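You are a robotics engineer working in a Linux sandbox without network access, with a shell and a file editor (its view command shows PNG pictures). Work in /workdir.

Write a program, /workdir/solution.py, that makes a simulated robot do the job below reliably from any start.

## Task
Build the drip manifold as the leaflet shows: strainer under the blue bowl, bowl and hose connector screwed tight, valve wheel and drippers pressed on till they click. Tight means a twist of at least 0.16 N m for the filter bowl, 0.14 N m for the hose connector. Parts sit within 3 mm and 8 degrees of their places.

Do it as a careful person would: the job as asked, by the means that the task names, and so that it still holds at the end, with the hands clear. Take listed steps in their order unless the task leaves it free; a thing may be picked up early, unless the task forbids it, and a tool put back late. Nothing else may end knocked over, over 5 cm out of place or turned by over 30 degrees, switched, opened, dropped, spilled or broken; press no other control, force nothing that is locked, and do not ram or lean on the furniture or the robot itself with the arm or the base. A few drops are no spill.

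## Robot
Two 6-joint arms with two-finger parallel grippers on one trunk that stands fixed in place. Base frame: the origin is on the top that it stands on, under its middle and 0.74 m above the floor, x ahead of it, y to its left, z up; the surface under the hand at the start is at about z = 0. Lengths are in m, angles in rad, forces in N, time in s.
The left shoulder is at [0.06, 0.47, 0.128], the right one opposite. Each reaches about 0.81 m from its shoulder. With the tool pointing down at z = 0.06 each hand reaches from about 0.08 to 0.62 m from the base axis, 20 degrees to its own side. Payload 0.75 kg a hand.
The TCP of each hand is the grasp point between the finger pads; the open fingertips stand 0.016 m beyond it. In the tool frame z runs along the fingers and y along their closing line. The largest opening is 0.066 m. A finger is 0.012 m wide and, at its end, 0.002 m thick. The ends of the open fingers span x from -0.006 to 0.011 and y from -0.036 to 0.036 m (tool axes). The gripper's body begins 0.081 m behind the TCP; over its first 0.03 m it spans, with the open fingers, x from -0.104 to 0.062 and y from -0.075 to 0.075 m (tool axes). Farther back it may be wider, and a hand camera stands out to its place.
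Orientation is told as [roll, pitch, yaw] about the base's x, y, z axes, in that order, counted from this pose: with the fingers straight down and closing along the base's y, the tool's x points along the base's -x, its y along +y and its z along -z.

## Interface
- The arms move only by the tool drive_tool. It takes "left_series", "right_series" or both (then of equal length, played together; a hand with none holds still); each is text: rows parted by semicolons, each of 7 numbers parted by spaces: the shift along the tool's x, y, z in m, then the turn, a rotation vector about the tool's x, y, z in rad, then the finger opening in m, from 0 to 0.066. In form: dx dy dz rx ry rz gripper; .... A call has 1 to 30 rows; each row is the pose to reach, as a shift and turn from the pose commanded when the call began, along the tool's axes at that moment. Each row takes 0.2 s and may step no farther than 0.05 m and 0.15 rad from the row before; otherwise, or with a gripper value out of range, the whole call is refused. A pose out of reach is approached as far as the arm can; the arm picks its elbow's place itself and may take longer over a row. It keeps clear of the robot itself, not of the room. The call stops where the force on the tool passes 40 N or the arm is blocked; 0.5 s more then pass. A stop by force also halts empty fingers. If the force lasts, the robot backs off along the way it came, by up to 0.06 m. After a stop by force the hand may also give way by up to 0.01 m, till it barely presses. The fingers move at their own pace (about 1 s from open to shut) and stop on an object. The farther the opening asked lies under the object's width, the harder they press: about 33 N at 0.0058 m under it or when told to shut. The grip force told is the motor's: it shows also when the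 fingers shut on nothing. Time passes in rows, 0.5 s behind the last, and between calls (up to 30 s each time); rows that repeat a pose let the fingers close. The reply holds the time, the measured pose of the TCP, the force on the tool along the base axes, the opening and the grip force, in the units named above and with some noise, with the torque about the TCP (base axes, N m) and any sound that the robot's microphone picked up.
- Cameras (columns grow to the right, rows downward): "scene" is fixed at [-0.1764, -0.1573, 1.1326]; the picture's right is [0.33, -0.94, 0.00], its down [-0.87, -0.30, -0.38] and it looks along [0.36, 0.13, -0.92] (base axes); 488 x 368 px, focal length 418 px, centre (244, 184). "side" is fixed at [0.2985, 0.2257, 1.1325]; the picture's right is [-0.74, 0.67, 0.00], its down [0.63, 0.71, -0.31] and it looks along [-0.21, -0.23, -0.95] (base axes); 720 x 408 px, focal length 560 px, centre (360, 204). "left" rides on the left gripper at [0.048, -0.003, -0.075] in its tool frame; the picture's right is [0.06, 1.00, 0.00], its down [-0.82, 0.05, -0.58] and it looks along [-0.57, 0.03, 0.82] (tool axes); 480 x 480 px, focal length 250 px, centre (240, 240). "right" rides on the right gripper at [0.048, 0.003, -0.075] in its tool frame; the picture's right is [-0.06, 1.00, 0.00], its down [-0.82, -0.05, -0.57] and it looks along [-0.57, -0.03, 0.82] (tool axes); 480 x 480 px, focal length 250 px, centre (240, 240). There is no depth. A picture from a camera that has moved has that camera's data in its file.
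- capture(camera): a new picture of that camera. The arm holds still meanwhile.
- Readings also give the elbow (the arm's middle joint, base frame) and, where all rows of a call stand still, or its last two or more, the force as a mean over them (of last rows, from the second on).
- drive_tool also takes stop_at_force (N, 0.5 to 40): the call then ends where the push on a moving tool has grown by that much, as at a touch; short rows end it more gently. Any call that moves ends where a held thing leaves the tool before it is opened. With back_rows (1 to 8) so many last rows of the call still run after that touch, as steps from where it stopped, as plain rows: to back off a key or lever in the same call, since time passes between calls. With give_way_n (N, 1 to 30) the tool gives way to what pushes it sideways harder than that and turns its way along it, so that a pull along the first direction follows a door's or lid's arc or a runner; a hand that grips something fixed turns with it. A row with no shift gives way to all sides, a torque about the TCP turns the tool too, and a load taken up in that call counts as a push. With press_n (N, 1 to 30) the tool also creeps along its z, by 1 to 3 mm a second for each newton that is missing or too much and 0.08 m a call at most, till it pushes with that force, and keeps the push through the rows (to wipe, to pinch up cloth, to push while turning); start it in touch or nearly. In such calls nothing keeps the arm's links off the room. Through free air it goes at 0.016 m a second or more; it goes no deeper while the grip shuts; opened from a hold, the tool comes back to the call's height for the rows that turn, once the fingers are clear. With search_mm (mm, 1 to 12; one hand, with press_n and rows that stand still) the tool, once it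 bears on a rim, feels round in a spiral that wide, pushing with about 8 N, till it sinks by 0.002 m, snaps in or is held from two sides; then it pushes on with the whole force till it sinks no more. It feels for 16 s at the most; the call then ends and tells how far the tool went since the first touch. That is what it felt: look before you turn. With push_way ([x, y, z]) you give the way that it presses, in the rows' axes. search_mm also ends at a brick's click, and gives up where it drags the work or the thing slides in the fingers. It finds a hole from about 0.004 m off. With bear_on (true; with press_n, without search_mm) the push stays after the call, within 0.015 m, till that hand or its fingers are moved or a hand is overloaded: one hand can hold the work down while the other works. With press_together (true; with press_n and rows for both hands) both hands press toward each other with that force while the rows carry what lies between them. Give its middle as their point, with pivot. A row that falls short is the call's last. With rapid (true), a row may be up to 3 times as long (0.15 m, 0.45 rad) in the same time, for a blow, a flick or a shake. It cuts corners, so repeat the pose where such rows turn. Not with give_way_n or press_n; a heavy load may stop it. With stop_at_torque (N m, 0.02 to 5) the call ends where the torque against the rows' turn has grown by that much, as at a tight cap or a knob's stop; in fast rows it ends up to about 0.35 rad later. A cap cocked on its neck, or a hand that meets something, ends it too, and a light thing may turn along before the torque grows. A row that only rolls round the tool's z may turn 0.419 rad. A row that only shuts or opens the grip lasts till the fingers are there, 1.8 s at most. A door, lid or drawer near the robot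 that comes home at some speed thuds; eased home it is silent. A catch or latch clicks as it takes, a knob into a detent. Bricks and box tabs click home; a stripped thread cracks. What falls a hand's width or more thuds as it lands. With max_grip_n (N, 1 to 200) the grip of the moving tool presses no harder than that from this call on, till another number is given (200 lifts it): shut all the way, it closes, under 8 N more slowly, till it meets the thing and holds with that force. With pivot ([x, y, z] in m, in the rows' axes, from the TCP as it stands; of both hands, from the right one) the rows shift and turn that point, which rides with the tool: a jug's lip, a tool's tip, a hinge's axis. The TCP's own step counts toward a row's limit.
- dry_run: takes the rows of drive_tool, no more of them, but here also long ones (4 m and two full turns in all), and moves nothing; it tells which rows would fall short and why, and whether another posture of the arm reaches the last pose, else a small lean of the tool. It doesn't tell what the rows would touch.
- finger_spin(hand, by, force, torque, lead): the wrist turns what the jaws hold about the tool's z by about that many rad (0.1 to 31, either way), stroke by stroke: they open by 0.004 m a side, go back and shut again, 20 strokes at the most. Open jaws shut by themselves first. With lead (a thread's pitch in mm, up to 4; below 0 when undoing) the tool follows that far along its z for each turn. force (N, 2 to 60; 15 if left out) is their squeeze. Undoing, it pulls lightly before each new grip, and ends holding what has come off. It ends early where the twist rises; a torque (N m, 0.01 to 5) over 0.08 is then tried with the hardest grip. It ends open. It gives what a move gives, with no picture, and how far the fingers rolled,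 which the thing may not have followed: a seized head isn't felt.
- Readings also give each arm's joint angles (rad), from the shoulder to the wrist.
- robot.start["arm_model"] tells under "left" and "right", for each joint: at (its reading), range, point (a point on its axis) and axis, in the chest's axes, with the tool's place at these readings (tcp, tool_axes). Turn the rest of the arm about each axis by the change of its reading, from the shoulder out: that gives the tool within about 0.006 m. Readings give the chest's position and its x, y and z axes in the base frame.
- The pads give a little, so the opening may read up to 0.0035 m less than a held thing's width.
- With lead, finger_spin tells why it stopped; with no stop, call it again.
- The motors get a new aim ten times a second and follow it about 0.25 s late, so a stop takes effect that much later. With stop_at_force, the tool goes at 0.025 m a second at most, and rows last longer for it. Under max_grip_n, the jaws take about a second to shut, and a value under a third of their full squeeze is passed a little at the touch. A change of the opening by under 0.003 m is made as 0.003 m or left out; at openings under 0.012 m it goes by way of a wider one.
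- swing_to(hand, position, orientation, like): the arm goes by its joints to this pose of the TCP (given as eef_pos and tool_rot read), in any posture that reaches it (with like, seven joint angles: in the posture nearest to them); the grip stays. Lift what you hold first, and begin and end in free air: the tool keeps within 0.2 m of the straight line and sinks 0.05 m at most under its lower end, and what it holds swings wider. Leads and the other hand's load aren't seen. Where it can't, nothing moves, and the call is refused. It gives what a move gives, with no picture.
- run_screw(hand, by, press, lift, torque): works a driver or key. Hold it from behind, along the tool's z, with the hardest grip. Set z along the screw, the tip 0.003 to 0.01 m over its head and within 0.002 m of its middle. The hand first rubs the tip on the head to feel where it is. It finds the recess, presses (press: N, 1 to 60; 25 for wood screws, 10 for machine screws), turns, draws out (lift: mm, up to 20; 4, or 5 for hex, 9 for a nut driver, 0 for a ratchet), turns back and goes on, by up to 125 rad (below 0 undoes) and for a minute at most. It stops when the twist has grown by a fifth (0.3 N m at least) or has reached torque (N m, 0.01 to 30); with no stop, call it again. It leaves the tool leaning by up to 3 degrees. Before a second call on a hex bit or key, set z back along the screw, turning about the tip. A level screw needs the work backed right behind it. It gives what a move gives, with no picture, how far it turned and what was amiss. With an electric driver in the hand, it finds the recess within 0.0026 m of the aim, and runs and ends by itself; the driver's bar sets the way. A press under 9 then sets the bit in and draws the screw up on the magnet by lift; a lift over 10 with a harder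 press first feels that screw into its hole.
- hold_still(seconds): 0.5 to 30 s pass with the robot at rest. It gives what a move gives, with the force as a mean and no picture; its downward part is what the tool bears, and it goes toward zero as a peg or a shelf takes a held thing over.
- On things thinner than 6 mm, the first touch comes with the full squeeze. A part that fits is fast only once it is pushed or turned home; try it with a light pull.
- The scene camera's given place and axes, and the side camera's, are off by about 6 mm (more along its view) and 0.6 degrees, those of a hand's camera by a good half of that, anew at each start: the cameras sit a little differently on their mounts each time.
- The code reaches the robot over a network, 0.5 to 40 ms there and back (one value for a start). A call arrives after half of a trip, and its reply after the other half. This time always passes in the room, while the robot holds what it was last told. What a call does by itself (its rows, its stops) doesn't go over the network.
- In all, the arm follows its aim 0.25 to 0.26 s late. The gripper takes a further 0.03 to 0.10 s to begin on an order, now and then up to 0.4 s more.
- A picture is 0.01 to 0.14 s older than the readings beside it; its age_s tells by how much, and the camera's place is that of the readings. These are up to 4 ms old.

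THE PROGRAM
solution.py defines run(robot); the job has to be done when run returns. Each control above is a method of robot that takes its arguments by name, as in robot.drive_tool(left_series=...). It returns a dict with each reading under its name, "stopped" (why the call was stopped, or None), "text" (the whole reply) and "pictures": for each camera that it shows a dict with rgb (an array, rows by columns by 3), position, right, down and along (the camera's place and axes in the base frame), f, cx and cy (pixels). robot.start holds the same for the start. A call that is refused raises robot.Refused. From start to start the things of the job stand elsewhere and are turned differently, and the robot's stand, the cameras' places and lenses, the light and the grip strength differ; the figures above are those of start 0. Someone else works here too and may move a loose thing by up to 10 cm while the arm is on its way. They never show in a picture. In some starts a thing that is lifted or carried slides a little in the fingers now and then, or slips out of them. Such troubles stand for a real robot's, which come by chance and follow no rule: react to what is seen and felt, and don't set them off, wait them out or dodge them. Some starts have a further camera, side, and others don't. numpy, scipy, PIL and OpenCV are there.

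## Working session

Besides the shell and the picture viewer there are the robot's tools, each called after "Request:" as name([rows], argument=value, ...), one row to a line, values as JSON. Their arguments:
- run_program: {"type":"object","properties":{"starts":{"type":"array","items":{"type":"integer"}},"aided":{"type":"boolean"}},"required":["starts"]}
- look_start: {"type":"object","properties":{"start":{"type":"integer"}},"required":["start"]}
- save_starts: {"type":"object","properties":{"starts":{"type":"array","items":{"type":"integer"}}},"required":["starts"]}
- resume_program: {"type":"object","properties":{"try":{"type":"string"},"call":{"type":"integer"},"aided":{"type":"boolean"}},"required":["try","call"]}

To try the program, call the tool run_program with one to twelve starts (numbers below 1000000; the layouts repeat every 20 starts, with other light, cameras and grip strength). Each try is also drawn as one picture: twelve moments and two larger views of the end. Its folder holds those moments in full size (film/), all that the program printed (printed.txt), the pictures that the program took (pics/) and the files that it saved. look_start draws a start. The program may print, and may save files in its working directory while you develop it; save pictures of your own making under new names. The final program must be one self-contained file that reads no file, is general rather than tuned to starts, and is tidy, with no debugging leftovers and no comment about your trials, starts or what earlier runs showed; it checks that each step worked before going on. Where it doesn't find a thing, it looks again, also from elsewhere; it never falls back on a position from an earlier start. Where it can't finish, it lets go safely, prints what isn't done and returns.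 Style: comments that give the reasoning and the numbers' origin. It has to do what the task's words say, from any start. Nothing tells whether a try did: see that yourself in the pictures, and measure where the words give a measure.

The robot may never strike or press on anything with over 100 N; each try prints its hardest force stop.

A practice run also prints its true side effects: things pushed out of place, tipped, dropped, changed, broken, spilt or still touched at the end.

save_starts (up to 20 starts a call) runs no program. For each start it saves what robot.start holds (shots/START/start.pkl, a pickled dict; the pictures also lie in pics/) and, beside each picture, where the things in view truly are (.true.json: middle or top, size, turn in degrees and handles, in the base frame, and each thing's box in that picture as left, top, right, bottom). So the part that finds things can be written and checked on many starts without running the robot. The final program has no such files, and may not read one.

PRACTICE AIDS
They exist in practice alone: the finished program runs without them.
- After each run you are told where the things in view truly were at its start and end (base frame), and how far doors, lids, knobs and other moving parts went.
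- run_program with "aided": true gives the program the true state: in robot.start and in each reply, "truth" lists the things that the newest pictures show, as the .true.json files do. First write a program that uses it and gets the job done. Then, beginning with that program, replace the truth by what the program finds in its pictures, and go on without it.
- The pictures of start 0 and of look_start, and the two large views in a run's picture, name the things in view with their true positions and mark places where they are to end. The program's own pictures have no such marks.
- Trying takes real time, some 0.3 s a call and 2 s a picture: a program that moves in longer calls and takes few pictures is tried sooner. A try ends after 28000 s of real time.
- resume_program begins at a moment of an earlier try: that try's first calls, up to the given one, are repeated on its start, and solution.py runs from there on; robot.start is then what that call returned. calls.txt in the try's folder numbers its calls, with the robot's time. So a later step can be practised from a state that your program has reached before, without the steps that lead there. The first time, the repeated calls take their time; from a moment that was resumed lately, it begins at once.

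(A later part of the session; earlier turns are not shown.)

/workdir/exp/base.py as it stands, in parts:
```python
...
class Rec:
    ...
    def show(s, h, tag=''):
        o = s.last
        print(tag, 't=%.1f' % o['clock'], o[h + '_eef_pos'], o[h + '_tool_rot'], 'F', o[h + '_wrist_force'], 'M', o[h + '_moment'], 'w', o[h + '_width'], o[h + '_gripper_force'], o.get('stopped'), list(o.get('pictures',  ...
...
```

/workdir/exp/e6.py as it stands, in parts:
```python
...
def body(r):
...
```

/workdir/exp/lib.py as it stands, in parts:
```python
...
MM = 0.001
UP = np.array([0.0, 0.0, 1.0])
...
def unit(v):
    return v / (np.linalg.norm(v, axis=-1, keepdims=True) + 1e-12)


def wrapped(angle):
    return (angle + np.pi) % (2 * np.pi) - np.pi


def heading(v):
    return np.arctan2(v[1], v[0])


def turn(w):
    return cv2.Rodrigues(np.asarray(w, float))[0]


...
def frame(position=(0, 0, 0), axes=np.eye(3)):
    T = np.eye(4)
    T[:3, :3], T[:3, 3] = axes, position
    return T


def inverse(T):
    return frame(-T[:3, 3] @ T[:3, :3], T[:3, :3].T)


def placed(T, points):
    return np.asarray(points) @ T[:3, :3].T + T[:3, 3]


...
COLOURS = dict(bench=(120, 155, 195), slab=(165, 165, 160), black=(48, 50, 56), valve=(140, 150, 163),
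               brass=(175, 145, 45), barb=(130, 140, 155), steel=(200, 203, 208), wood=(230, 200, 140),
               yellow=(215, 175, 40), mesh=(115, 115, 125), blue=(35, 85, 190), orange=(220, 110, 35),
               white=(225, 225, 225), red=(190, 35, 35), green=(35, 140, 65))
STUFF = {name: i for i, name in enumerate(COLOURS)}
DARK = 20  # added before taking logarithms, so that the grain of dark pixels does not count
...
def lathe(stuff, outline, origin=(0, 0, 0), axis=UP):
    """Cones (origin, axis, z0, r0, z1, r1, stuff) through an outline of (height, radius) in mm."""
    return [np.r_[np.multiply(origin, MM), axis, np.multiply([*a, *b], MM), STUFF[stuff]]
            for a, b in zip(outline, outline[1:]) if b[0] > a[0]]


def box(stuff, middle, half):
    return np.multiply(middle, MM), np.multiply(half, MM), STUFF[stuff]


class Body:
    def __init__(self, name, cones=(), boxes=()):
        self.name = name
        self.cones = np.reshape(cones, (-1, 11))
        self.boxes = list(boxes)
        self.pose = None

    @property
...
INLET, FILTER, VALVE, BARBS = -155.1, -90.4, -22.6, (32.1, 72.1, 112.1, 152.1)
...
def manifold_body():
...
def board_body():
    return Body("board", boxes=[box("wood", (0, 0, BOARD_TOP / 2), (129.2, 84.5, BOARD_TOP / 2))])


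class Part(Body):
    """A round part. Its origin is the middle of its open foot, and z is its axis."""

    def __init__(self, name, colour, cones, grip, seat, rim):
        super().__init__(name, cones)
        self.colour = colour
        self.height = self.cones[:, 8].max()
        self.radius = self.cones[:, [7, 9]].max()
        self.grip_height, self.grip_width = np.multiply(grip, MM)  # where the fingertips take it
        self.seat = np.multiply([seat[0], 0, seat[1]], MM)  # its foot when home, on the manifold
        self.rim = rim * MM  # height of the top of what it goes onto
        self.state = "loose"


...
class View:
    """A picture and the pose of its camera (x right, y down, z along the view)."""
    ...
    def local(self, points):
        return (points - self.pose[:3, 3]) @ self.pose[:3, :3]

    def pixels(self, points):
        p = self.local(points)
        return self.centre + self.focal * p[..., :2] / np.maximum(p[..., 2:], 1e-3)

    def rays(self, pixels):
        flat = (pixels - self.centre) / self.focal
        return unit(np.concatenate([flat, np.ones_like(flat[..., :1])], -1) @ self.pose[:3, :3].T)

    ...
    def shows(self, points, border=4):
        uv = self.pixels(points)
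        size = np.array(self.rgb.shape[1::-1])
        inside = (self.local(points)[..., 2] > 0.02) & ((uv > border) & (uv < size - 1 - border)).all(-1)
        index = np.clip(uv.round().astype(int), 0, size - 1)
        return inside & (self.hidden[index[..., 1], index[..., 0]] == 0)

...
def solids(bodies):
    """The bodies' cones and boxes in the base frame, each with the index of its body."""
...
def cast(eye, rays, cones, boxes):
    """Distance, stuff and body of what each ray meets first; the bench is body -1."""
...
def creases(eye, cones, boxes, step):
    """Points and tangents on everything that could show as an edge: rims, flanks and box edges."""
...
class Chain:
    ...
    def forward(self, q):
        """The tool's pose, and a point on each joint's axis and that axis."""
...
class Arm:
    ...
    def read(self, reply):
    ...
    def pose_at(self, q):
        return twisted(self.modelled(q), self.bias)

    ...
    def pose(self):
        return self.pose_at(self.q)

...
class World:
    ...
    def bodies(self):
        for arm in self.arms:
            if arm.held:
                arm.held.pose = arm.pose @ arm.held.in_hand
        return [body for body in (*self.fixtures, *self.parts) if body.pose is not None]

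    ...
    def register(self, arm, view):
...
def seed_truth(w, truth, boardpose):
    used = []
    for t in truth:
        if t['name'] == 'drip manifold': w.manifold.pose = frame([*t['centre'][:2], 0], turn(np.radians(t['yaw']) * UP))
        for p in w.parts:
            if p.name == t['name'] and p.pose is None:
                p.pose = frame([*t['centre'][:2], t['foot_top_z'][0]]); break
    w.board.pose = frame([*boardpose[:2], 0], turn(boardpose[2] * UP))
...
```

```bash
cd /workdir && cat > src/25_finding.py <<'E'


# ----------------------------------------------------------------------------------------------
# Finding things anywhere in a picture, roughly, by their colours.
# ----------------------------------------------------------------------------------------------

# Blueness, greenness and lightness (log ratios) beside the bench's own, and their spreads.
TONES = dict(bench=((0, 0, 0), (0.12, 0.08, 0.45)), slab=((-0.33, 0, 0.1), (0.12, 0.08, 0.25)),
             black=((-0.25, 0, -0.75), (0.15, 0.08, 0.35)), valve=((-0.25, 0, 0.1), (0.15, 0.15, 0.3)),
             wood=((-0.75, 0.09, 0.15), (0.2, 0.08, 0.35)), paper=((-0.33, 0, 0.38), (0.12, 0.08, 0.18)))


def tones(view):
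    """The picture's tones beside the bench's, which is the bluest large area in front of the robot."""
    red, green, blue = np.log(view.smooth + DARK).transpose(2, 0, 1)
    tone = np.dstack([blue - red, green - (red + blue) / 2, (red + green + blue) / 3])
    points = np.mgrid[-0.05:0.4:0.01, -0.4:0.4:0.01, 0:1].reshape(3, -1).T
    u, v = view.pixels(points[view.shows(points)]).round().astype(int).T
    if len(u) < 50:
        return tone - (0.33, 0.02, 5.1)
    sample = tone[v, u]
    return tone - np.median(sample[sample[:, 0] >= np.percentile(sample[:, 0], 70)], 0)


def likeness(tone, stuff):
    middle, spread = TONES[stuff]
    return np.exp(-0.5 * (((tone - middle) / spread) ** 2).sum(-1)).astype(np.float32)


def border(body, grow):
    """Points round the top face of a body's first box, so much outside (or inside) its edge."""
    middle, half, _ = body.boxes[0]
    u, v = np.linspace(-1, 1, 10), np.linspace(-1, 1, 6)
    ring = [(a, s) for a in u for s in (-1, 1)] + [(s, b) for b in v for s in (-1, 1)]
    return middle + np.c_[ring * (half[:2] + grow), np.full(len(ring), half[2])]


def landmarks(body):
    """Groups of points of a large thing, each with the tone that it should show."""
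    stuff = dict(manifold="slab", board="wood", leaflet="paper")[body.name]
    groups = [(stuff, border(body, -0.008)), ("bench", border(body, 0.012))]
    if body.name == "manifold":  # the light valve and the wide dark filter head tell its ends apart
        ring = np.c_[np.cos(np.arange(8) * np.pi / 4), np.sin(np.arange(8) * np.pi / 4), np.zeros(8)]
        pipe = [(u, 0, 52) for u in (-160, -145, -60, -50, 10, 30, 50, 70, 115, 135, 155)]
        groups += [("black", MM * np.array(pipe)), ("valve", MM * (9 * ring + (VALVE, 0, 62))),
                   ("black", MM * (17 * ring + (FILTER, 0, 60)))]
    return groups


def find_large(view, body):
    """Where on the bench the body's landmarks fit the view best, and how well (0 to 1): a swarm of
    guesses at x, y and yaw, of which the best are scattered ever less."""
    rng = np.random.default_rng(0)
    tone = tones(view)
    groups = [(likeness(tone, stuff), placed(body.rest, points)) for stuff, points in landmarks(body)]
    swarm = rng.uniform((-0.6, -0.55, -np.pi), (0.65, 0.55, np.pi), (30000, 3))
    swarm = swarm[view.shows(swarm * (1, 1, 0))]
    if len(swarm) < 100:
        return 0.0, None
    distance = np.linalg.norm(swarm[:, :2].mean(0) - view.pose[:2, 3]) + view.pose[2, 3]
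    for blur in (0.012, 0.008, 0.005, 0.003, 0.002, 0.001):
        cos, sin = np.cos(swarm[:, 2:]), np.sin(swarm[:, 2:])
        score = np.ones(len(swarm))
        for like, (x, y, z) in ((like, points.T) for like, points in groups):
            points = np.dstack([swarm[:, :1] + cos * x - sin * y, swarm[:, 1:2] + sin * x + cos * y, 0 * cos + z])
            soft = cv2.GaussianBlur(np.where(view.hidden, 0.3, like), (0, 0), blur * view.focal / distance)
            seen = cv2.remap(soft, view.pixels(points).astype(np.float32), None, cv2.INTER_LINEAR, borderValue=0.3)
            score *= seen.mean(1)
        best = swarm[np.argsort(-score)[:150]]
        scatter = rng.standard_normal((3000, 3)) * blur * (1.5, 1.5, 10) * rng.random((3000, 1))
        scatter[::4, 2] += np.pi
        swarm = np.vstack([best, np.tile(best, (20, 1)) + scatter])
    x, y, yaw = best[0]
    return score.max() ** (1 / len(groups)), frame((x, y, 0), turn(yaw * UP)) @ body.rest
E
python - <<'E'
s=open('/workdir/src/10_shapes.py').read()
s=s.replace('''    def __init__(self, name, cones=(), boxes=()):
        self.name = name
        self.cones = np.reshape(cones, (-1, 11))
        self.boxes = list(boxes)
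        self.pose = None
''','''    def __init__(self, name, cones=(), boxes=(), rest=np.eye(4)):
        self.name = name
        self.cones = np.reshape(cones, (-1, 11))
        self.boxes = list(boxes)
        self.rest = rest  # its pose when it stands at the origin
        self.pose = None
''')
s=s.replace('''class Part(Body):''','''def leaflet_body():
    """The sheet leans back by 30 degrees; the box takes in the prop behind it."""
    return Body("leaflet", boxes=[box("white", (0, 153, -50), (210, 153, 50))],
                rest=frame((0, -0.0965, 0), turn((np.pi / 3, 0, 0))))


class Part(Body):''')
open('/workdir/src/10_shapes.py','w').write(s)
E
cat src/[0-9]*.py exp/dbg.py > exp/lib.py; cat > exp/t3.py <<'E'
import sys; sys.path.insert(0,'/workdir/exp')
from lib import *
import json
np.set_printoptions(suppress=True,linewidth=220,formatter={'float':lambda x:f'{x:4.0f}'})
tiles=[]
for s in range(20):
    d=pickle.load(open(f'shots/{s}/start.pkl','rb'))
    T={t['name']:t for f in ('scene','side','left','right') for t in json.load(open(f'shots/{s}/pics/000_{f}.true.json'))['things']}
    for c in ('scene','side'):
        v=View(d['pictures'][c]); out=f'{s:2d} {c:5s}'; im=v.rgb.copy(); t0=time.time()
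        for b,n in ((manifold_body(),'drip manifold'),(board_body(),'strainer'),(leaflet_body(),'manifold leaflet')):
            sc,P=find_large(v,b); out+=f' | {b.name[:4]} {sc:.2f}'
            if P is None: continue
            cv2.polylines(im,[v.pixels(placed(P,border(b,0)[[0,18,19,1]])).round().astype(np.int32)],True,(255,0,0),1)
            Q=P@inverse(b.rest)
            if n in T: out+=f" {(Q[:2,3]-T[n]['centre'][:2])*1000} {np.degrees(wrapped(heading(Q[:3,0])-np.radians(T[n]['yaw']))):5.0f}"
        print(out,f'{time.time()-t0:.1f}s')
        if c=='scene': tiles.append(cv2.resize(im,(400,300)))
cv2.imwrite('view/a.png',np.vstack([np.hstack(tiles[i:i+4]) for i in range(0,20,4)])[...,::-1])
E
python exp/t3.py
```

```text
 0 scene | mani 0.88 [  -2   -6]    -0 | boar 0.71 [ -37  -16]    -1 | leaf 0.75 [   6   -4]     0 0.6s
 0 side  | mani 0.80 [   1   -6]    -0 | boar 0.91 [ -48  -17]    -0 | leaf 0.79 [  -4   -4]     1 1.1s
 1 scene | mani 0.82 [  -7    5]    -0 | boar 0.73 [ -45   -6]   179 | leaf 0.77 [  -2   12]    -0 0.8s
 1 side  | mani 0.62 [  20    9]     4 | boar 0.43 [-266 -367]     4 | leaf 0.46 [ 174  -30]   124 0.9s
 2 scene | mani 0.83 [ -15   -6]    -0 | boar 0.76 [ -56  -21]     1 | leaf 0.87 [ -12   -3]     0 0.9s
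 2 side  | mani 0.66 [   4    4]    -1 | boar 0.47 [-107   -6]     1 | leaf 0.48 [-231 -127]   101 0.7s
 3 scene | mani 0.76 [  -1   -2]     0 | boar 0.88 [ -48  -31]   179 | leaf 0.62 [ -69  -46]  -180 0.6s
 3 side  | mani 0.72 [   3  -15]     1 | boar 0.64 [ -39  -53]     1 | leaf 0.54 [  -5   -5]     1 0.7s
 4 scene | mani 0.85 [  -1   17]    -0 | boar 0.83 [ -44    4]   178 | leaf 0.92 [  -3   16]    -1 0.6s
 4 side  | mani 0.69 [  -6    2]     2 | boar 0.46 [ -47  -17]    -2 | leaf 0.52 [-195   92]   180 0.7s
 5 scene | mani 0.86 [  -1   -3]    -0 | boar 0.66 [ -38  -18]    -0 | leaf 0.82 [   7    5]    -1 0.6s
 5 side  | mani 0.75 [  -2   13]     1 | boar 0.43 [   6    3]   178 | leaf 0.56 [  -7   52]    -1 0.7s
 6 scene | mani 0.75 [  12   10]    -2 | boar 0.69 [ -28   -9]     1 | leaf 0.84 [  10    9]    -1 0.6s
 6 side  | mani 0.77 [  -8   28]    -3 | boar 0.42 [   9  -11]  -176 | leaf 0.50 [  -1   43]     2 0.7s
 7 scene | mani 0.60 [   1   48]   174 | boar 0.80 [ -46   -8]    -1 | leaf 0.93 0.6s
 7 side  | mani 0.66 [   1    0]    -2 | boar 0.61 [ -44  -18]  -179 | leaf 0.33 0.7s
 8 scene | mani 0.87 [ -10   -2]    -0 | boar 0.74 [ -49  -17]    -0 | leaf 0.96 [  -4    6]     1 0.5s
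 8 side  | mani 0.77 [   9  -11]     0 | boar 0.43 [  39  -47]   172 | leaf 0.57 [   1    9]     2 0.6s
 9 scene | mani 0.83 [   2   -5]    -2 | boar 0.78 [ -29  -17]    -2 | leaf 0.80 [   9   -3]    -0 0.5s
 9 side  | mani 0.81 [   6  -10]     0 | boar 0.90 [ -40  -19]     0 | leaf 0.83 [   1   -5]     0 0.8s
10 scene | mani 0.86 [   0   -0]    -0 | boar 0.83 [  47   10]  -180 | leaf 0.65 0.6s
10 side  | mani 0.83 [  -2    9]    -0 | boar 0.85 [  46   19]     1 | leaf 0.50 0.6s
11 scene | mani 0.83 [   2   -5]    -2 | boar 0.86 [ -41  -16]   179 | leaf 0.83 0.5s
11 side  | mani 0.60 [   7    2]     7 | boar 0.48 [   9   19]    86 | leaf 0.64 0.6s
12 scene | mani 0.81 [  -6    5]     1 | boar 0.87 [  37   22]    -1 | leaf 0.70 0.8s
12 side  | mani 0.68 [   7   12]    -3 | boar 0.54 [  50   37]    -0 | leaf 0.47 1.0s
13 scene | mani 0.81 [  -7   -3]     0 | boar 0.86 [ -51  -13]    -1 | leaf 0.90 [ -11   -0]     0 0.6s
13 side  | mani 0.77 [  -1    9]    -1 | boar 0.75 [ -36    3]   179 | leaf 0.53 [  -6   29]  -161 0.6s
14 scene | mani 0.88 [  -1   -2]    -1 | boar 0.85 [ -45   -8]  -180 | leaf 0.84 0.5s
14 side  | mani 0.60 [   6    5]     1 | boar 0.44 [  16   16]   142 | leaf 0.61 0.7s
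15 scene | mani 0.80 [  20    7]     1 | boar 0.84 [ -26   -4]   180 | leaf 0.91 0.6s
15 side  | mani 0.55 [  45  -85]  -140 | boar 0.42 [-336 -393]     1 | leaf 0.49 0.6s
16 scene | mani 0.82 [  -2   -1]     2 | boar 0.85 [  49   13]     0 | leaf 0.69 0.9s
16 side  | mani 0.77 [   1   -5]    -1 | boar 0.72 [  39    4]    -0 | leaf 0.47 0.9s
17 scene | mani 0.87 [  -5    5]    -0 | boar 0.71 [ -37   -9]    -1 | leaf 0.95 [   2    4]    -0 0.6s
17 side  | mani 0.76 [   4   11]     1 | boar 0.70 [ -43  -14]  -179 | leaf 0.59 [   2   47]    -2 0.6s
18 scene | mani 0.84 [  -4  -10]     0 | boar 0.89 [ -52  -19]    -0 | leaf 0.80 [  -8   -4]    -0 0.6s
18 side  | mani 0.65 [   9    1]     3 | boar 0.44 [-348 -333]    -0 | leaf 0.48 [   7 -153]   141 0.6s
19 scene | mani 0.87 [  -7   -1]    -1 | boar 0.87 [ -40  -17]     0 | leaf 0.82 [  -2   -1]    -0 0.6s
19 side  | mani 0.77 [   3    2]     1 | boar 0.65 [ -39  -19]     1 | leaf 0.44 [-486 -177]  -154 1.0s
```

View /workdir/view/a.png

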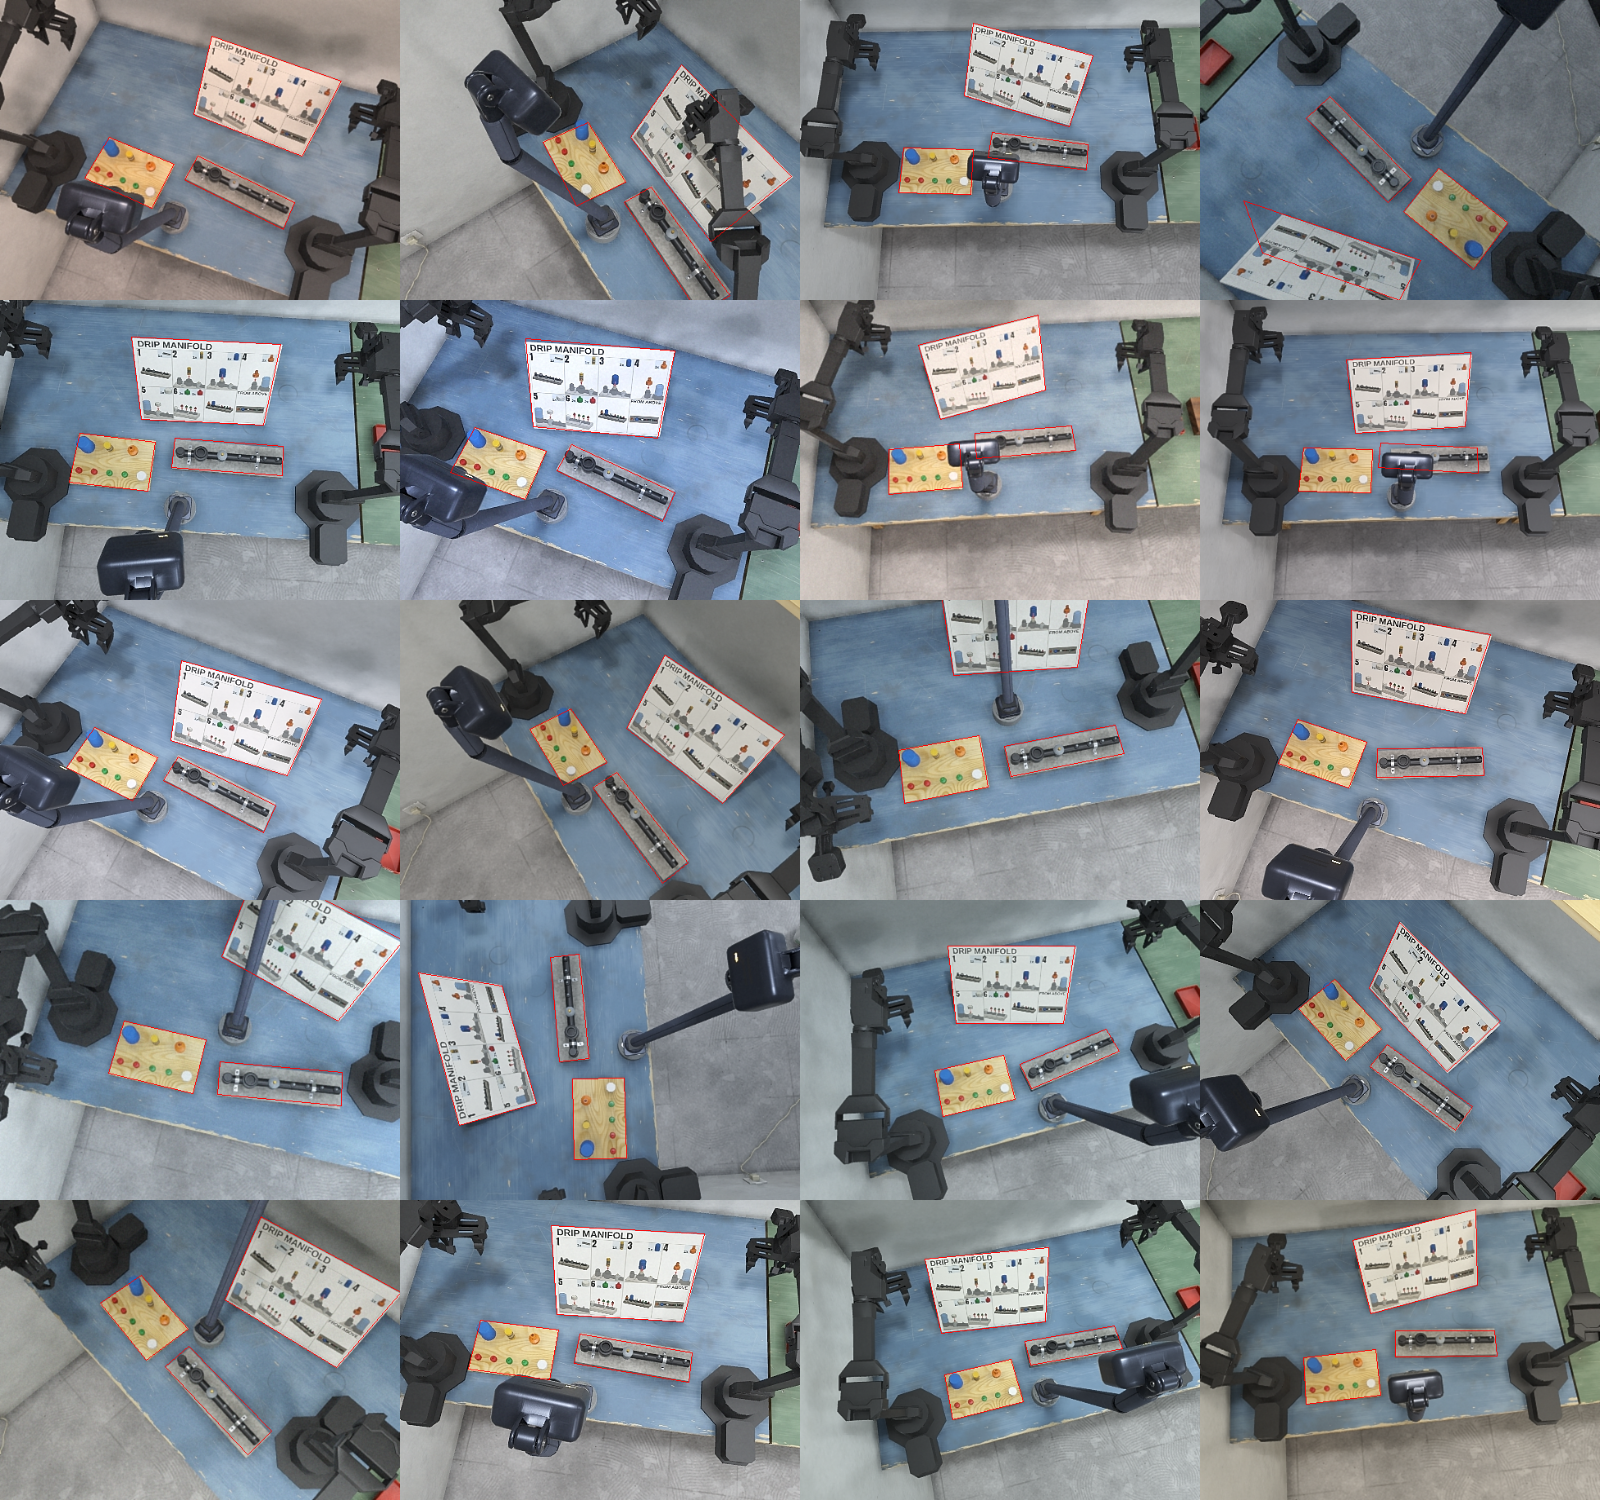

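```bash
cd /workdir && cat > src/35_clearance.py <<'E'


# ----------------------------------------------------------------------------------------------
# Clearance. The robot does not keep clear of the room, so every way is checked beforehand, with
# the arm as a chain of balls (x, y, z, radius).
# ----------------------------------------------------------------------------------------------

# The hand in its tool frame (mm): rail, camera, the block opposite it, motor and wrist. The
# finger's y counts from its pad. Taken from the task's figures and from pictures of the hand.
HAND_BALLS = MM * np.array([(0, y, -97, 22) for y in (-56, -28, 0, 28, 56)] + [
    (52, 0, -86, 22), (34, 0, -112, 24), (-88, 0, -110, 27), (-58, 0, -120, 24),
    (0, 0, -135, 36), (0, 0, -170, 34), (0, 0, -210, 36)])
FINGER_BALLS = MM * np.array([(-2, 2, 13.5, 2.5), (3.5, 2, 13.5, 2.5), (9, 2, 13.5, 2.5), (-3, 4, 4, 4), (7, 5, 4, 5),
                              (-7, 6, -10, 6), (8, 9, -10, 8), (-12, 9, -27, 8), (11, 15, -27, 10),
                              (-17, 12, -46, 11), (13, 19, -46, 14), (0, 15, -68, 18)])
LINK_RADIUS = 0.035
SIDE_LIMIT = 0.56  # the stand is 0.585 m to either side, and a wall may begin there


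def stand_body(arms):
    """The robot's camera mast and the feet of its arms."""
    cones = lathe("black", [(0, 54), (50, 54), (50, 42), (112, 42)])
    cones += lathe("black", [(0, 24), (600, 24)], (0, 0, 100), unit(np.array([-0.3, 0, 1])))
    for arm in arms:
        foot = arm.chain.shoulder * (1, 1, 0) / MM
        cones += lathe("black", [(0, 104), (12, 104), (12, 68), (80, 68), (80, 48), (160, 48)], foot)
    body = Body("stand", cones)
    body.pose = np.eye(4)
    return body


def arm_balls(arm, q, opening):
    """The balls of the fingers, of the rest of the hand, and of the two long links."""
    tool, joints = arm.pose_at(q), arm.chain.forward(q)[1]
    finger = FINGER_BALLS + (0, opening / 2, 0, 0)
    fingers, hand = (np.c_[placed(tool, b[:, :3]), b[:, 3]]
                     for b in (np.vstack([finger, finger * (1, -1, 1, 1)]), HAND_BALLS))
    links = np.vstack([np.linspace(joints[1], joints[2], 7)[3:], np.linspace(joints[2], joints[4], 7)[1:-1]])
    return fingers, hand, np.c_[links, np.full(len(links), LINK_RADIUS)]


def part_balls(part, pose):
    """Balls round the rims of a part."""
    angle = np.arange(8) * np.pi / 4
    rims = [(part.radius - 0.003) * np.c_[np.cos(angle), np.sin(angle), 0 * angle] + z * UP
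            for z in (0.003, part.body_height - 0.003)]
    points = placed(pose, np.vstack([*rims, (part.height - 0.003) * UP]))
    return np.c_[points, np.full(len(points), 0.003)]


def gap_to_solids(balls, cones, boxes):
    """The least distance of the balls from the solids and the bench; below zero where they cut in."""
    def outside(*beyond):
        beyond = np.stack(beyond)
        return np.linalg.norm(np.maximum(beyond, 0), axis=0) + np.minimum(beyond.max(0), 0)

    offset = balls[:, None, :3] - cones[:, :3]
    z = (offset * cones[:, 3:6]).sum(2)
    r = np.sqrt(np.maximum((offset ** 2).sum(2) - z ** 2, 0))
    gaps = [balls[:, 2], outside(r - cones[:, [7, 9]].max(1), cones[:, 6] - z, z - cones[:, 8]).min(1, initial=1)]
    gaps += [outside(*(np.abs((balls[:, :3] - middle) @ R) - half).T) for R, middle, half, _, _ in boxes]
    return (np.min(gaps, 0) - balls[:, 3]).min()


def gap_between(some, others):
    return (np.linalg.norm(some[:, None, :3] - others[:, :3], axis=2) - some[:, 3:] - others[:, 3]).min()
E
python - <<'E'
s=open('/workdir/src/10_shapes.py').read()
s=s.replace('''        self.radius = self.cones[:, [7, 9]].max()
''','''        self.radius = self.cones[:, [7, 9]].max()
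        self.body_height = self.cones[self.cones[:, 9] > 0.8 * self.radius, 8].max()  # without a nozzle
''')
open('/workdir/src/10_shapes.py','w').write(s)
E
cat src/[0-9]*.py exp/dbg.py > exp/lib.py; cat > exp/t4.py <<'E'
import sys; sys.path.insert(0,'/workdir/exp')
from lib import *
tiles=[]
for s,c in ((2,'side'),(3,'side'),(6,'side'),(8,'side'),(11,'side'),(17,'side')):
    d=pickle.load(open(f'shots/{s}/start.pkl','rb'))
    class R: pass
    r=R(); r.start=d; arms=[Arm(r,'left'),Arm(r,'right')]
    v=View(d['pictures'][c]); k=900/v.rgb.shape[1]; im=cv2.resize(((v.rgb/255.)**.6*255).astype(np.uint8),None,fx=k,fy=k)
    for a in arms:
        for b in np.vstack(arm_balls(a,a.q,0.066)):
            z=v.local(b[:3])[2]
            if z>0.05: cv2.circle(im,tuple((v.pixels(b[:3])*k).round().astype(int)),int(round(k*v.focal*b[3]/z)),(255,0,0),1)
    pts,_,_=creases(v.pose[:3,3],*solids([stand_body(arms)]),0.004)
    for p in v.pixels(pts[v.shows(pts)]): cv2.circle(im,tuple((p*k).round().astype(int)),1,(0,255,0),-1)
    tiles.append(cv2.resize(im,(900,510)))
cv2.imwrite('view/a.png',np.vstack([np.hstack(tiles[i:i+2]) for i in range(0,6,2)])[...,::-1])
E
python exp/t4.py
```

```text
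(no output)
```

View /workdir/view/a.png

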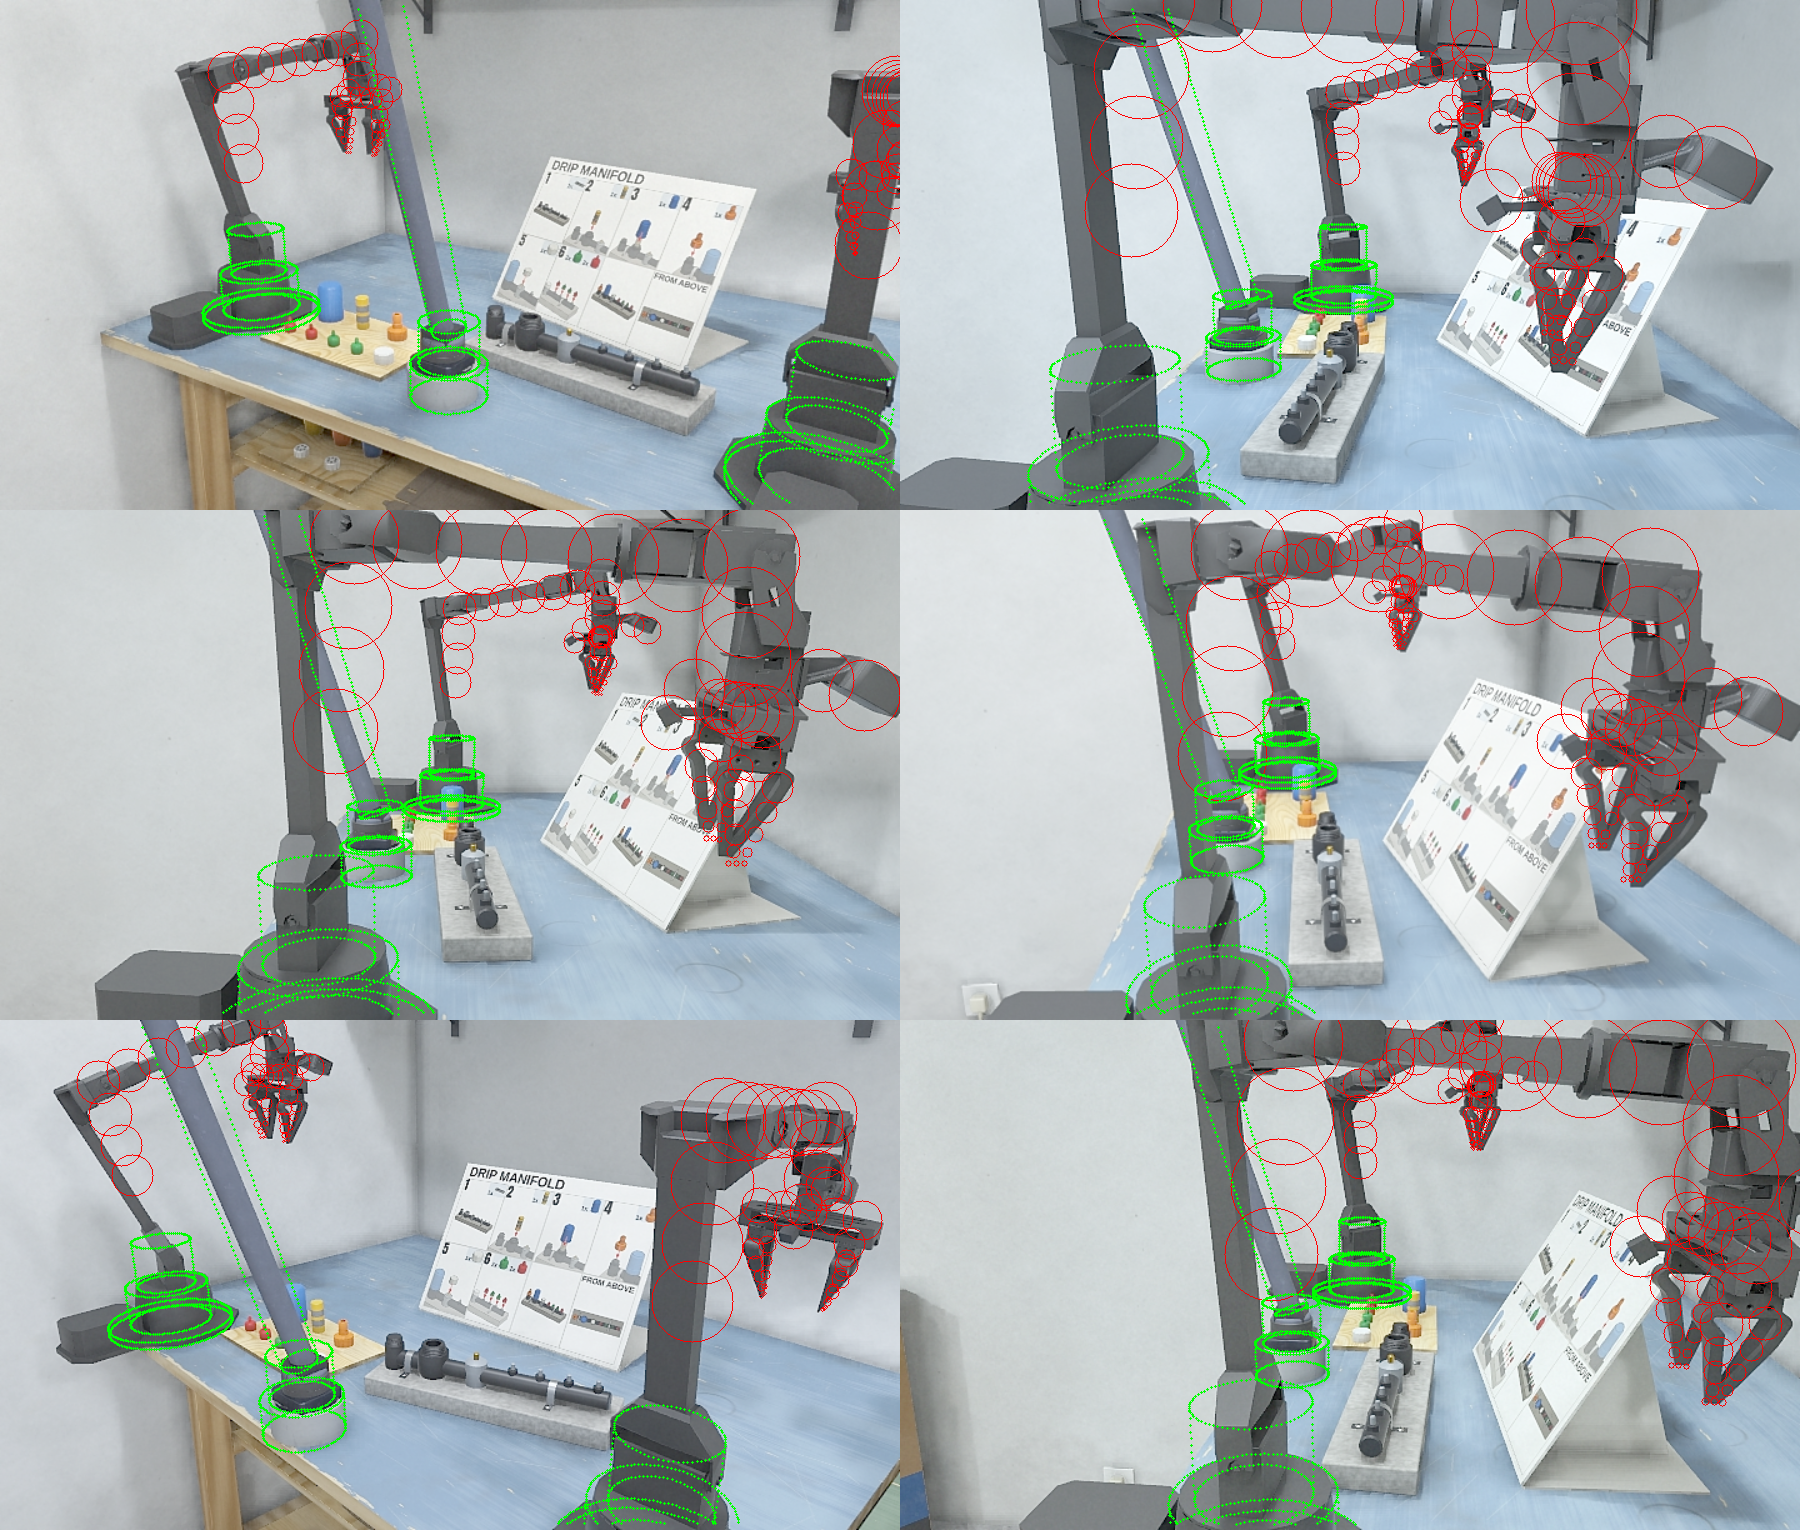

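```bash
cd /workdir && python - <<'E'
s=open('src/35_clearance.py').read()
s=s.replace("(52, 0, -86, 22), (34, 0, -112, 24), (-88, 0, -110, 27), (-58, 0, -120, 24),","(50, 0, -82, 20), (25, 0, -110, 24), (-97, 0, -112, 28), (-62, 0, -122, 24),")
s=s.replace("np.array([-0.3, 0, 1])","np.array([-0.35, 0, 1])")
s=s.replace('''LINK_RADIUS = 0.035
SIDE_LIMIT = 0.56  # the stand is 0.585 m to either side, and a wall may begin there
''','''LINK_RADIUS = 0.03
SIDE_LIMIT = 0.58  # the arms' feet end this far to either side, and a wall may stand right behind
''')
s=s.replace('''    tool, joints = arm.pose_at(q), arm.chain.forward(q)[1]
''','''    tool, (_, joints, axes) = arm.pose_at(q), arm.chain.forward(q)
''')
s=s.replace('''    links = np.vstack([np.linspace(joints[1], joints[2], 7)[3:], np.linspace(joints[2], joints[4], 7)[1:-1]])
''','''    corner = joints[1] + turn(-0.2 * axes[1]) @ (joints[2] - joints[1])  # the upper arm ends in a bend
    links = np.vstack([np.linspace(joints[1], corner, 8)[2:], np.linspace(joints[2], joints[4], 7)[:-1]])
''')
open('src/35_clearance.py','w').write(s)

s=open('src/25_finding.py').read()
s=s.replace('''             wood=((-0.75, 0.09, 0.15), (0.2, 0.08, 0.35)), paper=((-0.33, 0, 0.38), (0.12, 0.08, 0.18)))''',
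'''             wood=((-0.75, 0.09, 0.15), (0.2, 0.08, 0.35)), paper=((-0.33, 0, 0.38), (0.12, 0.08, 0.18)),
             white=((-0.35, 0, 0.3), (0.14, 0.07, 0.3)), yellow=((-1.5, 0.4, -0.1), (0.45, 0.13, 0.6)),
             orange=((-1.6, 0.03, -0.2), (0.45, 0.13, 0.6)), red=((-1.45, -0.55, -0.5), (0.5, 0.2, 0.6)),
             green=((0, 0.65, -0.45), (0.3, 0.25, 0.6)), blue=((0.7, -0.05, -0.35), (0.3, 0.15, 0.6)))''')
s=s.replace('''    swarm = swarm[view.shows(swarm * (1, 1, 0))]
''','''    swarm = swarm[view.shows(swarm * (1, 1, 0), -60)]
''')
s=s.replace('''        best = swarm[np.argsort(-score)[:150]]
''','''        if body.name == "leaflet":  # it is set up to be read from the robot's place
            score *= swarm[:, 1] * cos[:, 0] > swarm[:, 0] * sin[:, 0]
        best = swarm[np.argsort(-score)[:150]]
''')
open('src/25_finding.py','w').write(s)
E
cat src/[0-9]*.py exp/dbg.py > exp/lib.py; cat > exp/col2.py <<'E'
import sys; sys.path.insert(0,'/workdir/exp')
from lib import *
import json
np.set_printoptions(suppress=True,linewidth=220,formatter={'float':lambda x:f'{x:5.2f}'})
acc={}
for s in range(20):
    d=pickle.load(open(f'shots/{s}/start.pkl','rb'))
    for c in ('scene','side'):
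        v=View(d['pictures'][c]); F=tones(v)
        for t in json.load(open(f'shots/{s}/pics/000_{c}.true.json'))['things']:
            col={'strainer':'yellow','filter bowl':'blue','hose connector':'orange','valve wheel':'white','red dripper':'red','green dripper':'green'}.get(t['name'])
            if not col or 'box' not in t: continue
            l,tp,r,b=t['box']; w=F[max(tp-4,0):b+4,max(l-4,0):r+4].reshape(-1,3); k=likeness(w,col); n=max(3,(r-l)*(b-tp)//5)
            acc.setdefault(col,[]).append(np.r_[np.median(w[np.argsort(-k)[:n]],0),np.sort(k)[-n]])
for k,x in acc.items(): print(k,len(x),'\n',np.percentile(x,[5,50,95],axis=0))
L=pickle.load(open('runs/006_start0/log.pkl','rb')); tiles=[]
for n,k,o in L[:12]:
    if n=='capture':
        v=View(o['pictures']['left']); F=tones(v); im=np.zeros_like(v.rgb)
        for col in ('white','yellow','orange','red','green','blue'): im[likeness(F,col)>0.3]=COLOURS[col]
        tiles.append(np.vstack([v.rgb,im]))
cv2.imwrite('view/a.png',np.hstack(tiles)[...,::-1])
E
python exp/col2.py
```

```text
yellow 40 
 [[-1.50  0.25 -0.24  0.13]
 [-1.35  0.35  0.02  0.53]
 [-1.09  0.38  0.17  0.69]]
blue 40 
 [[ 0.53 -0.02 -0.40  0.69]
 [ 0.61  0.00 -0.24  0.82]
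 [ 0.64  0.02 -0.15  0.88]]
orange 39 
 [[-1.53  0.06 -0.41  0.57]
 [-1.44  0.09 -0.22  0.71]
 [-1.35  0.12 -0.12  0.81]]
white 37 
 [[-0.38 -0.01  0.24  0.75]
 [-0.37 -0.00  0.43  0.84]
 [-0.33  0.01  0.50  0.95]]
red 79 
 [[-1.45 -0.48 -0.67  0.30]
 [-1.35 -0.43 -0.44  0.66]
 [-1.15 -0.33 -0.30  0.86]]
green 74 
 [[-0.31  0.33 -0.54  0.17]
 [-0.24  0.53 -0.30  0.44]
 [-0.17  0.61 -0.15  0.71]]
```

View /workdir/view/a.png

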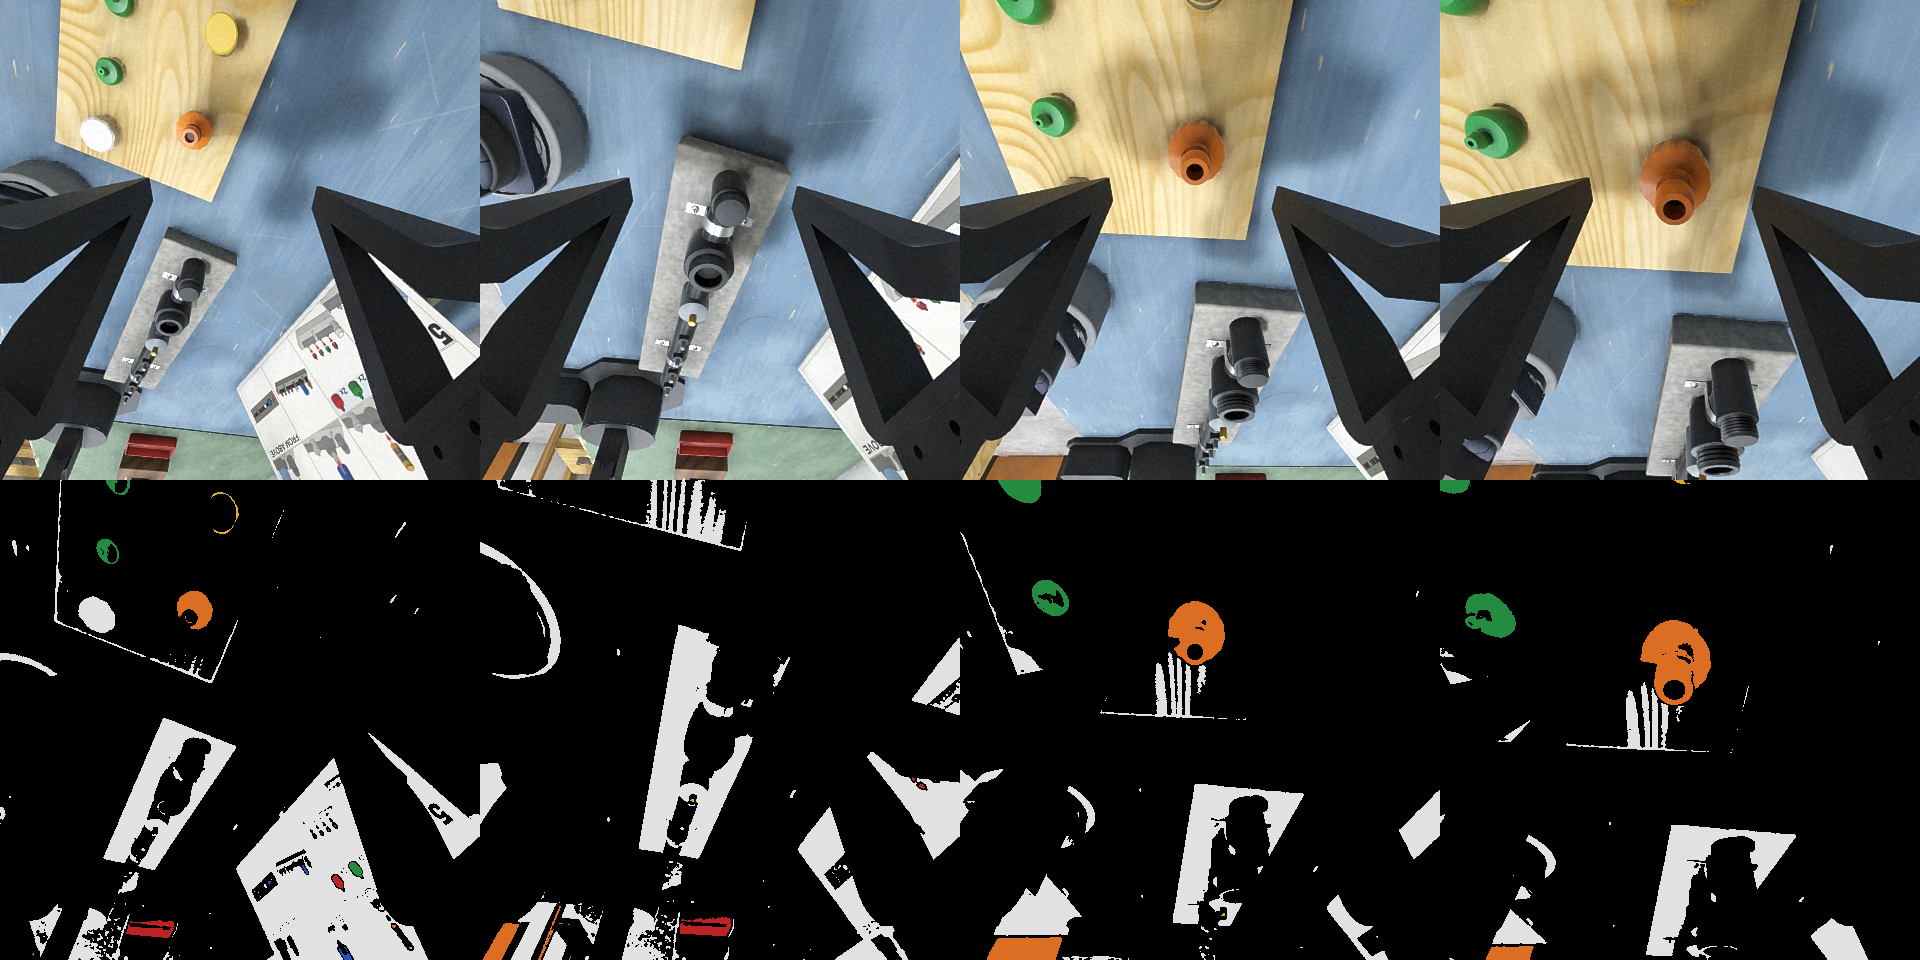

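```bash
cd /workdir && cat > exp/col3.py <<'E'
import sys; sys.path.insert(0,'/workdir/exp')
from lib import *
import json,glob
np.set_printoptions(suppress=True,linewidth=220,formatter={'float':lambda x:f'{x:5.2f}'})
L=pickle.load(open('runs/006_start0/log.pkl','rb'))
class R: pass
r=R(); r.start=L[0][2]; w=World(r); seed_truth(w,r.start['truth'],(0.103,0.201,1.497)); a=w.arms[0]
acc={}
for n,k,o in L[1:19]:
    a.read(o)
    if n=='capture':
        v=w.register(a,View(o['pictures']['left'])); F=tones(v)
        uv=np.mgrid[0:480:2,0:480:2].reshape(2,-1).T; uv=uv[v.hidden[uv[:,1],uv[:,0]]==0]
        d,st,ow=cast(v.pose[:3,3],v.rays(uv.astype(float)),*solids(w.bodies()))
        for name,i in STUFF.items():
            m=(st==i)&(d<0.35)
            if m.sum()>10: acc.setdefault(name,[]).append(F[uv[m,1],uv[m,0]])
for k,x in acc.items(): x=np.vstack(x); print(f'{k:7s}',len(x),*np.percentile(x,[10,25,50,75,90],axis=0).T)
E
python exp/col3.py
```

```text
Traceback (most recent call last):
  File "/workdir/exp/col3.py", line 10, in <module>
    a.read(o)
    ~~~~~~^^^
  File "/workdir/exp/lib.py", line 632, in read
    self.width = reply[self.side + "_width"]
                 ~~~~~^^^^^^^^^^^^^^^^^^^^^^
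KeyError: 'left_width'
```

```bash
cd /workdir && sed -i 's/^    a.read(o)/    if n!="capture": a.read(o)/' exp/col3.py && python exp/col3.py; python - <<'E'
import pickle
L=pickle.load(open('/workdir/runs/006_start0/log.pkl','rb'))
print([ (k,v) for k,v in L[2][2].items() if k not in('pictures','truth')], L[2][2]['pictures']['left'].keys())
print(L[1][2].keys(), L[1][2]['pictures'].keys())
E
```

```text
bench   72178 [-0.07 -0.02  0.00  0.03  0.06] [-0.01 -0.01 -0.00  0.01  0.01] [-0.55 -0.35 -0.10  0.01  0.05]
slab    9981 [-0.33 -0.32 -0.29 -0.26 -0.22] [-0.01 -0.01 -0.00  0.00  0.01] [-0.79 -0.68 -0.02  0.11  0.16]
black   5583 [-0.29 -0.26 -0.24 -0.21 -0.18] [-0.03 -0.02 -0.01 -0.00  0.01] [-1.35 -1.21 -1.06 -0.64 -0.33]
steel   500 [-0.31 -0.29 -0.27 -0.24 -0.22] [-0.02 -0.02 -0.01 -0.01 -0.00] [-0.76 -0.38 -0.10  0.26  0.39]
wood    59986 [-0.80 -0.76 -0.69 -0.63 -0.59] [ 0.06  0.07  0.08  0.10  0.11] [-0.43 -0.21  0.04  0.16  0.24]
yellow  383 [-1.05 -1.01 -0.96 -0.91 -0.77] [ 0.09  0.15  0.20  0.22  0.23] [-0.42 -0.13  0.16  0.19  0.20]
orange  3923 [-1.54 -1.45 -1.34 -1.19 -0.90] [-0.05 -0.01  0.02  0.05  0.08] [-1.05 -0.89 -0.71 -0.52 -0.20]
white   289 [-0.67 -0.49 -0.33 -0.32 -0.32] [-0.02 -0.01 -0.01  0.02  0.06] [-0.08  0.25  0.46  0.47  0.47]
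green   2311 [-0.68 -0.58 -0.33 -0.14 -0.10] [ 0.22  0.34  0.43  0.53  0.60] [-0.96 -0.81 -0.50 -0.21 -0.07]
valve   344 [-0.25 -0.23 -0.21 -0.19 -0.16] [-0.02 -0.01 -0.01 -0.00  0.00] [-0.59 -0.46 -0.24  0.13  0.19]
brass   41 [-1.20 -1.09 -0.81 -0.59 -0.50] [ 0.05  0.08  0.15  0.23  0.27] [-0.83 -0.76 -0.46  0.02  0.16]
barb    13 [-0.24 -0.22 -0.20 -0.18 -0.18] [-0.03 -0.02 -0.01 -0.01 -0.00] [-0.75 -0.64 -0.43 -0.25 -0.05]
mesh    85 [-1.12 -0.94 -0.80 -0.66 -0.43] [ 0.02  0.05  0.11  0.15  0.19] [-0.51 -0.46 -0.38 -0.24 -0.16]
[('stopped', None), ('text', 'taken'), ('taken', '')] dict_keys(['position', 'right', 'down', 'along', 'f', 'cx', 'cy', 'age_s', 'rgb'])
dict_keys(['stopped', 'text', 'clock', 'left_eef_pos', 'left_tool_rot', 'left_wrist_force', 'left_moment', 'left_width', 'left_gripper_force', 'left_joint angles', 'left_elbow', 'right_eef_pos', 'right_tool_rot', 'right_wrist_force', 'right_moment', 'right_width', 'right_gripper_force', 'right_joint angles', 'right_elbow', "left joints allow a turn about the tool's z of", 'chest position', 'chest axes', 'truth', 'pictures']) dict_keys([])
```

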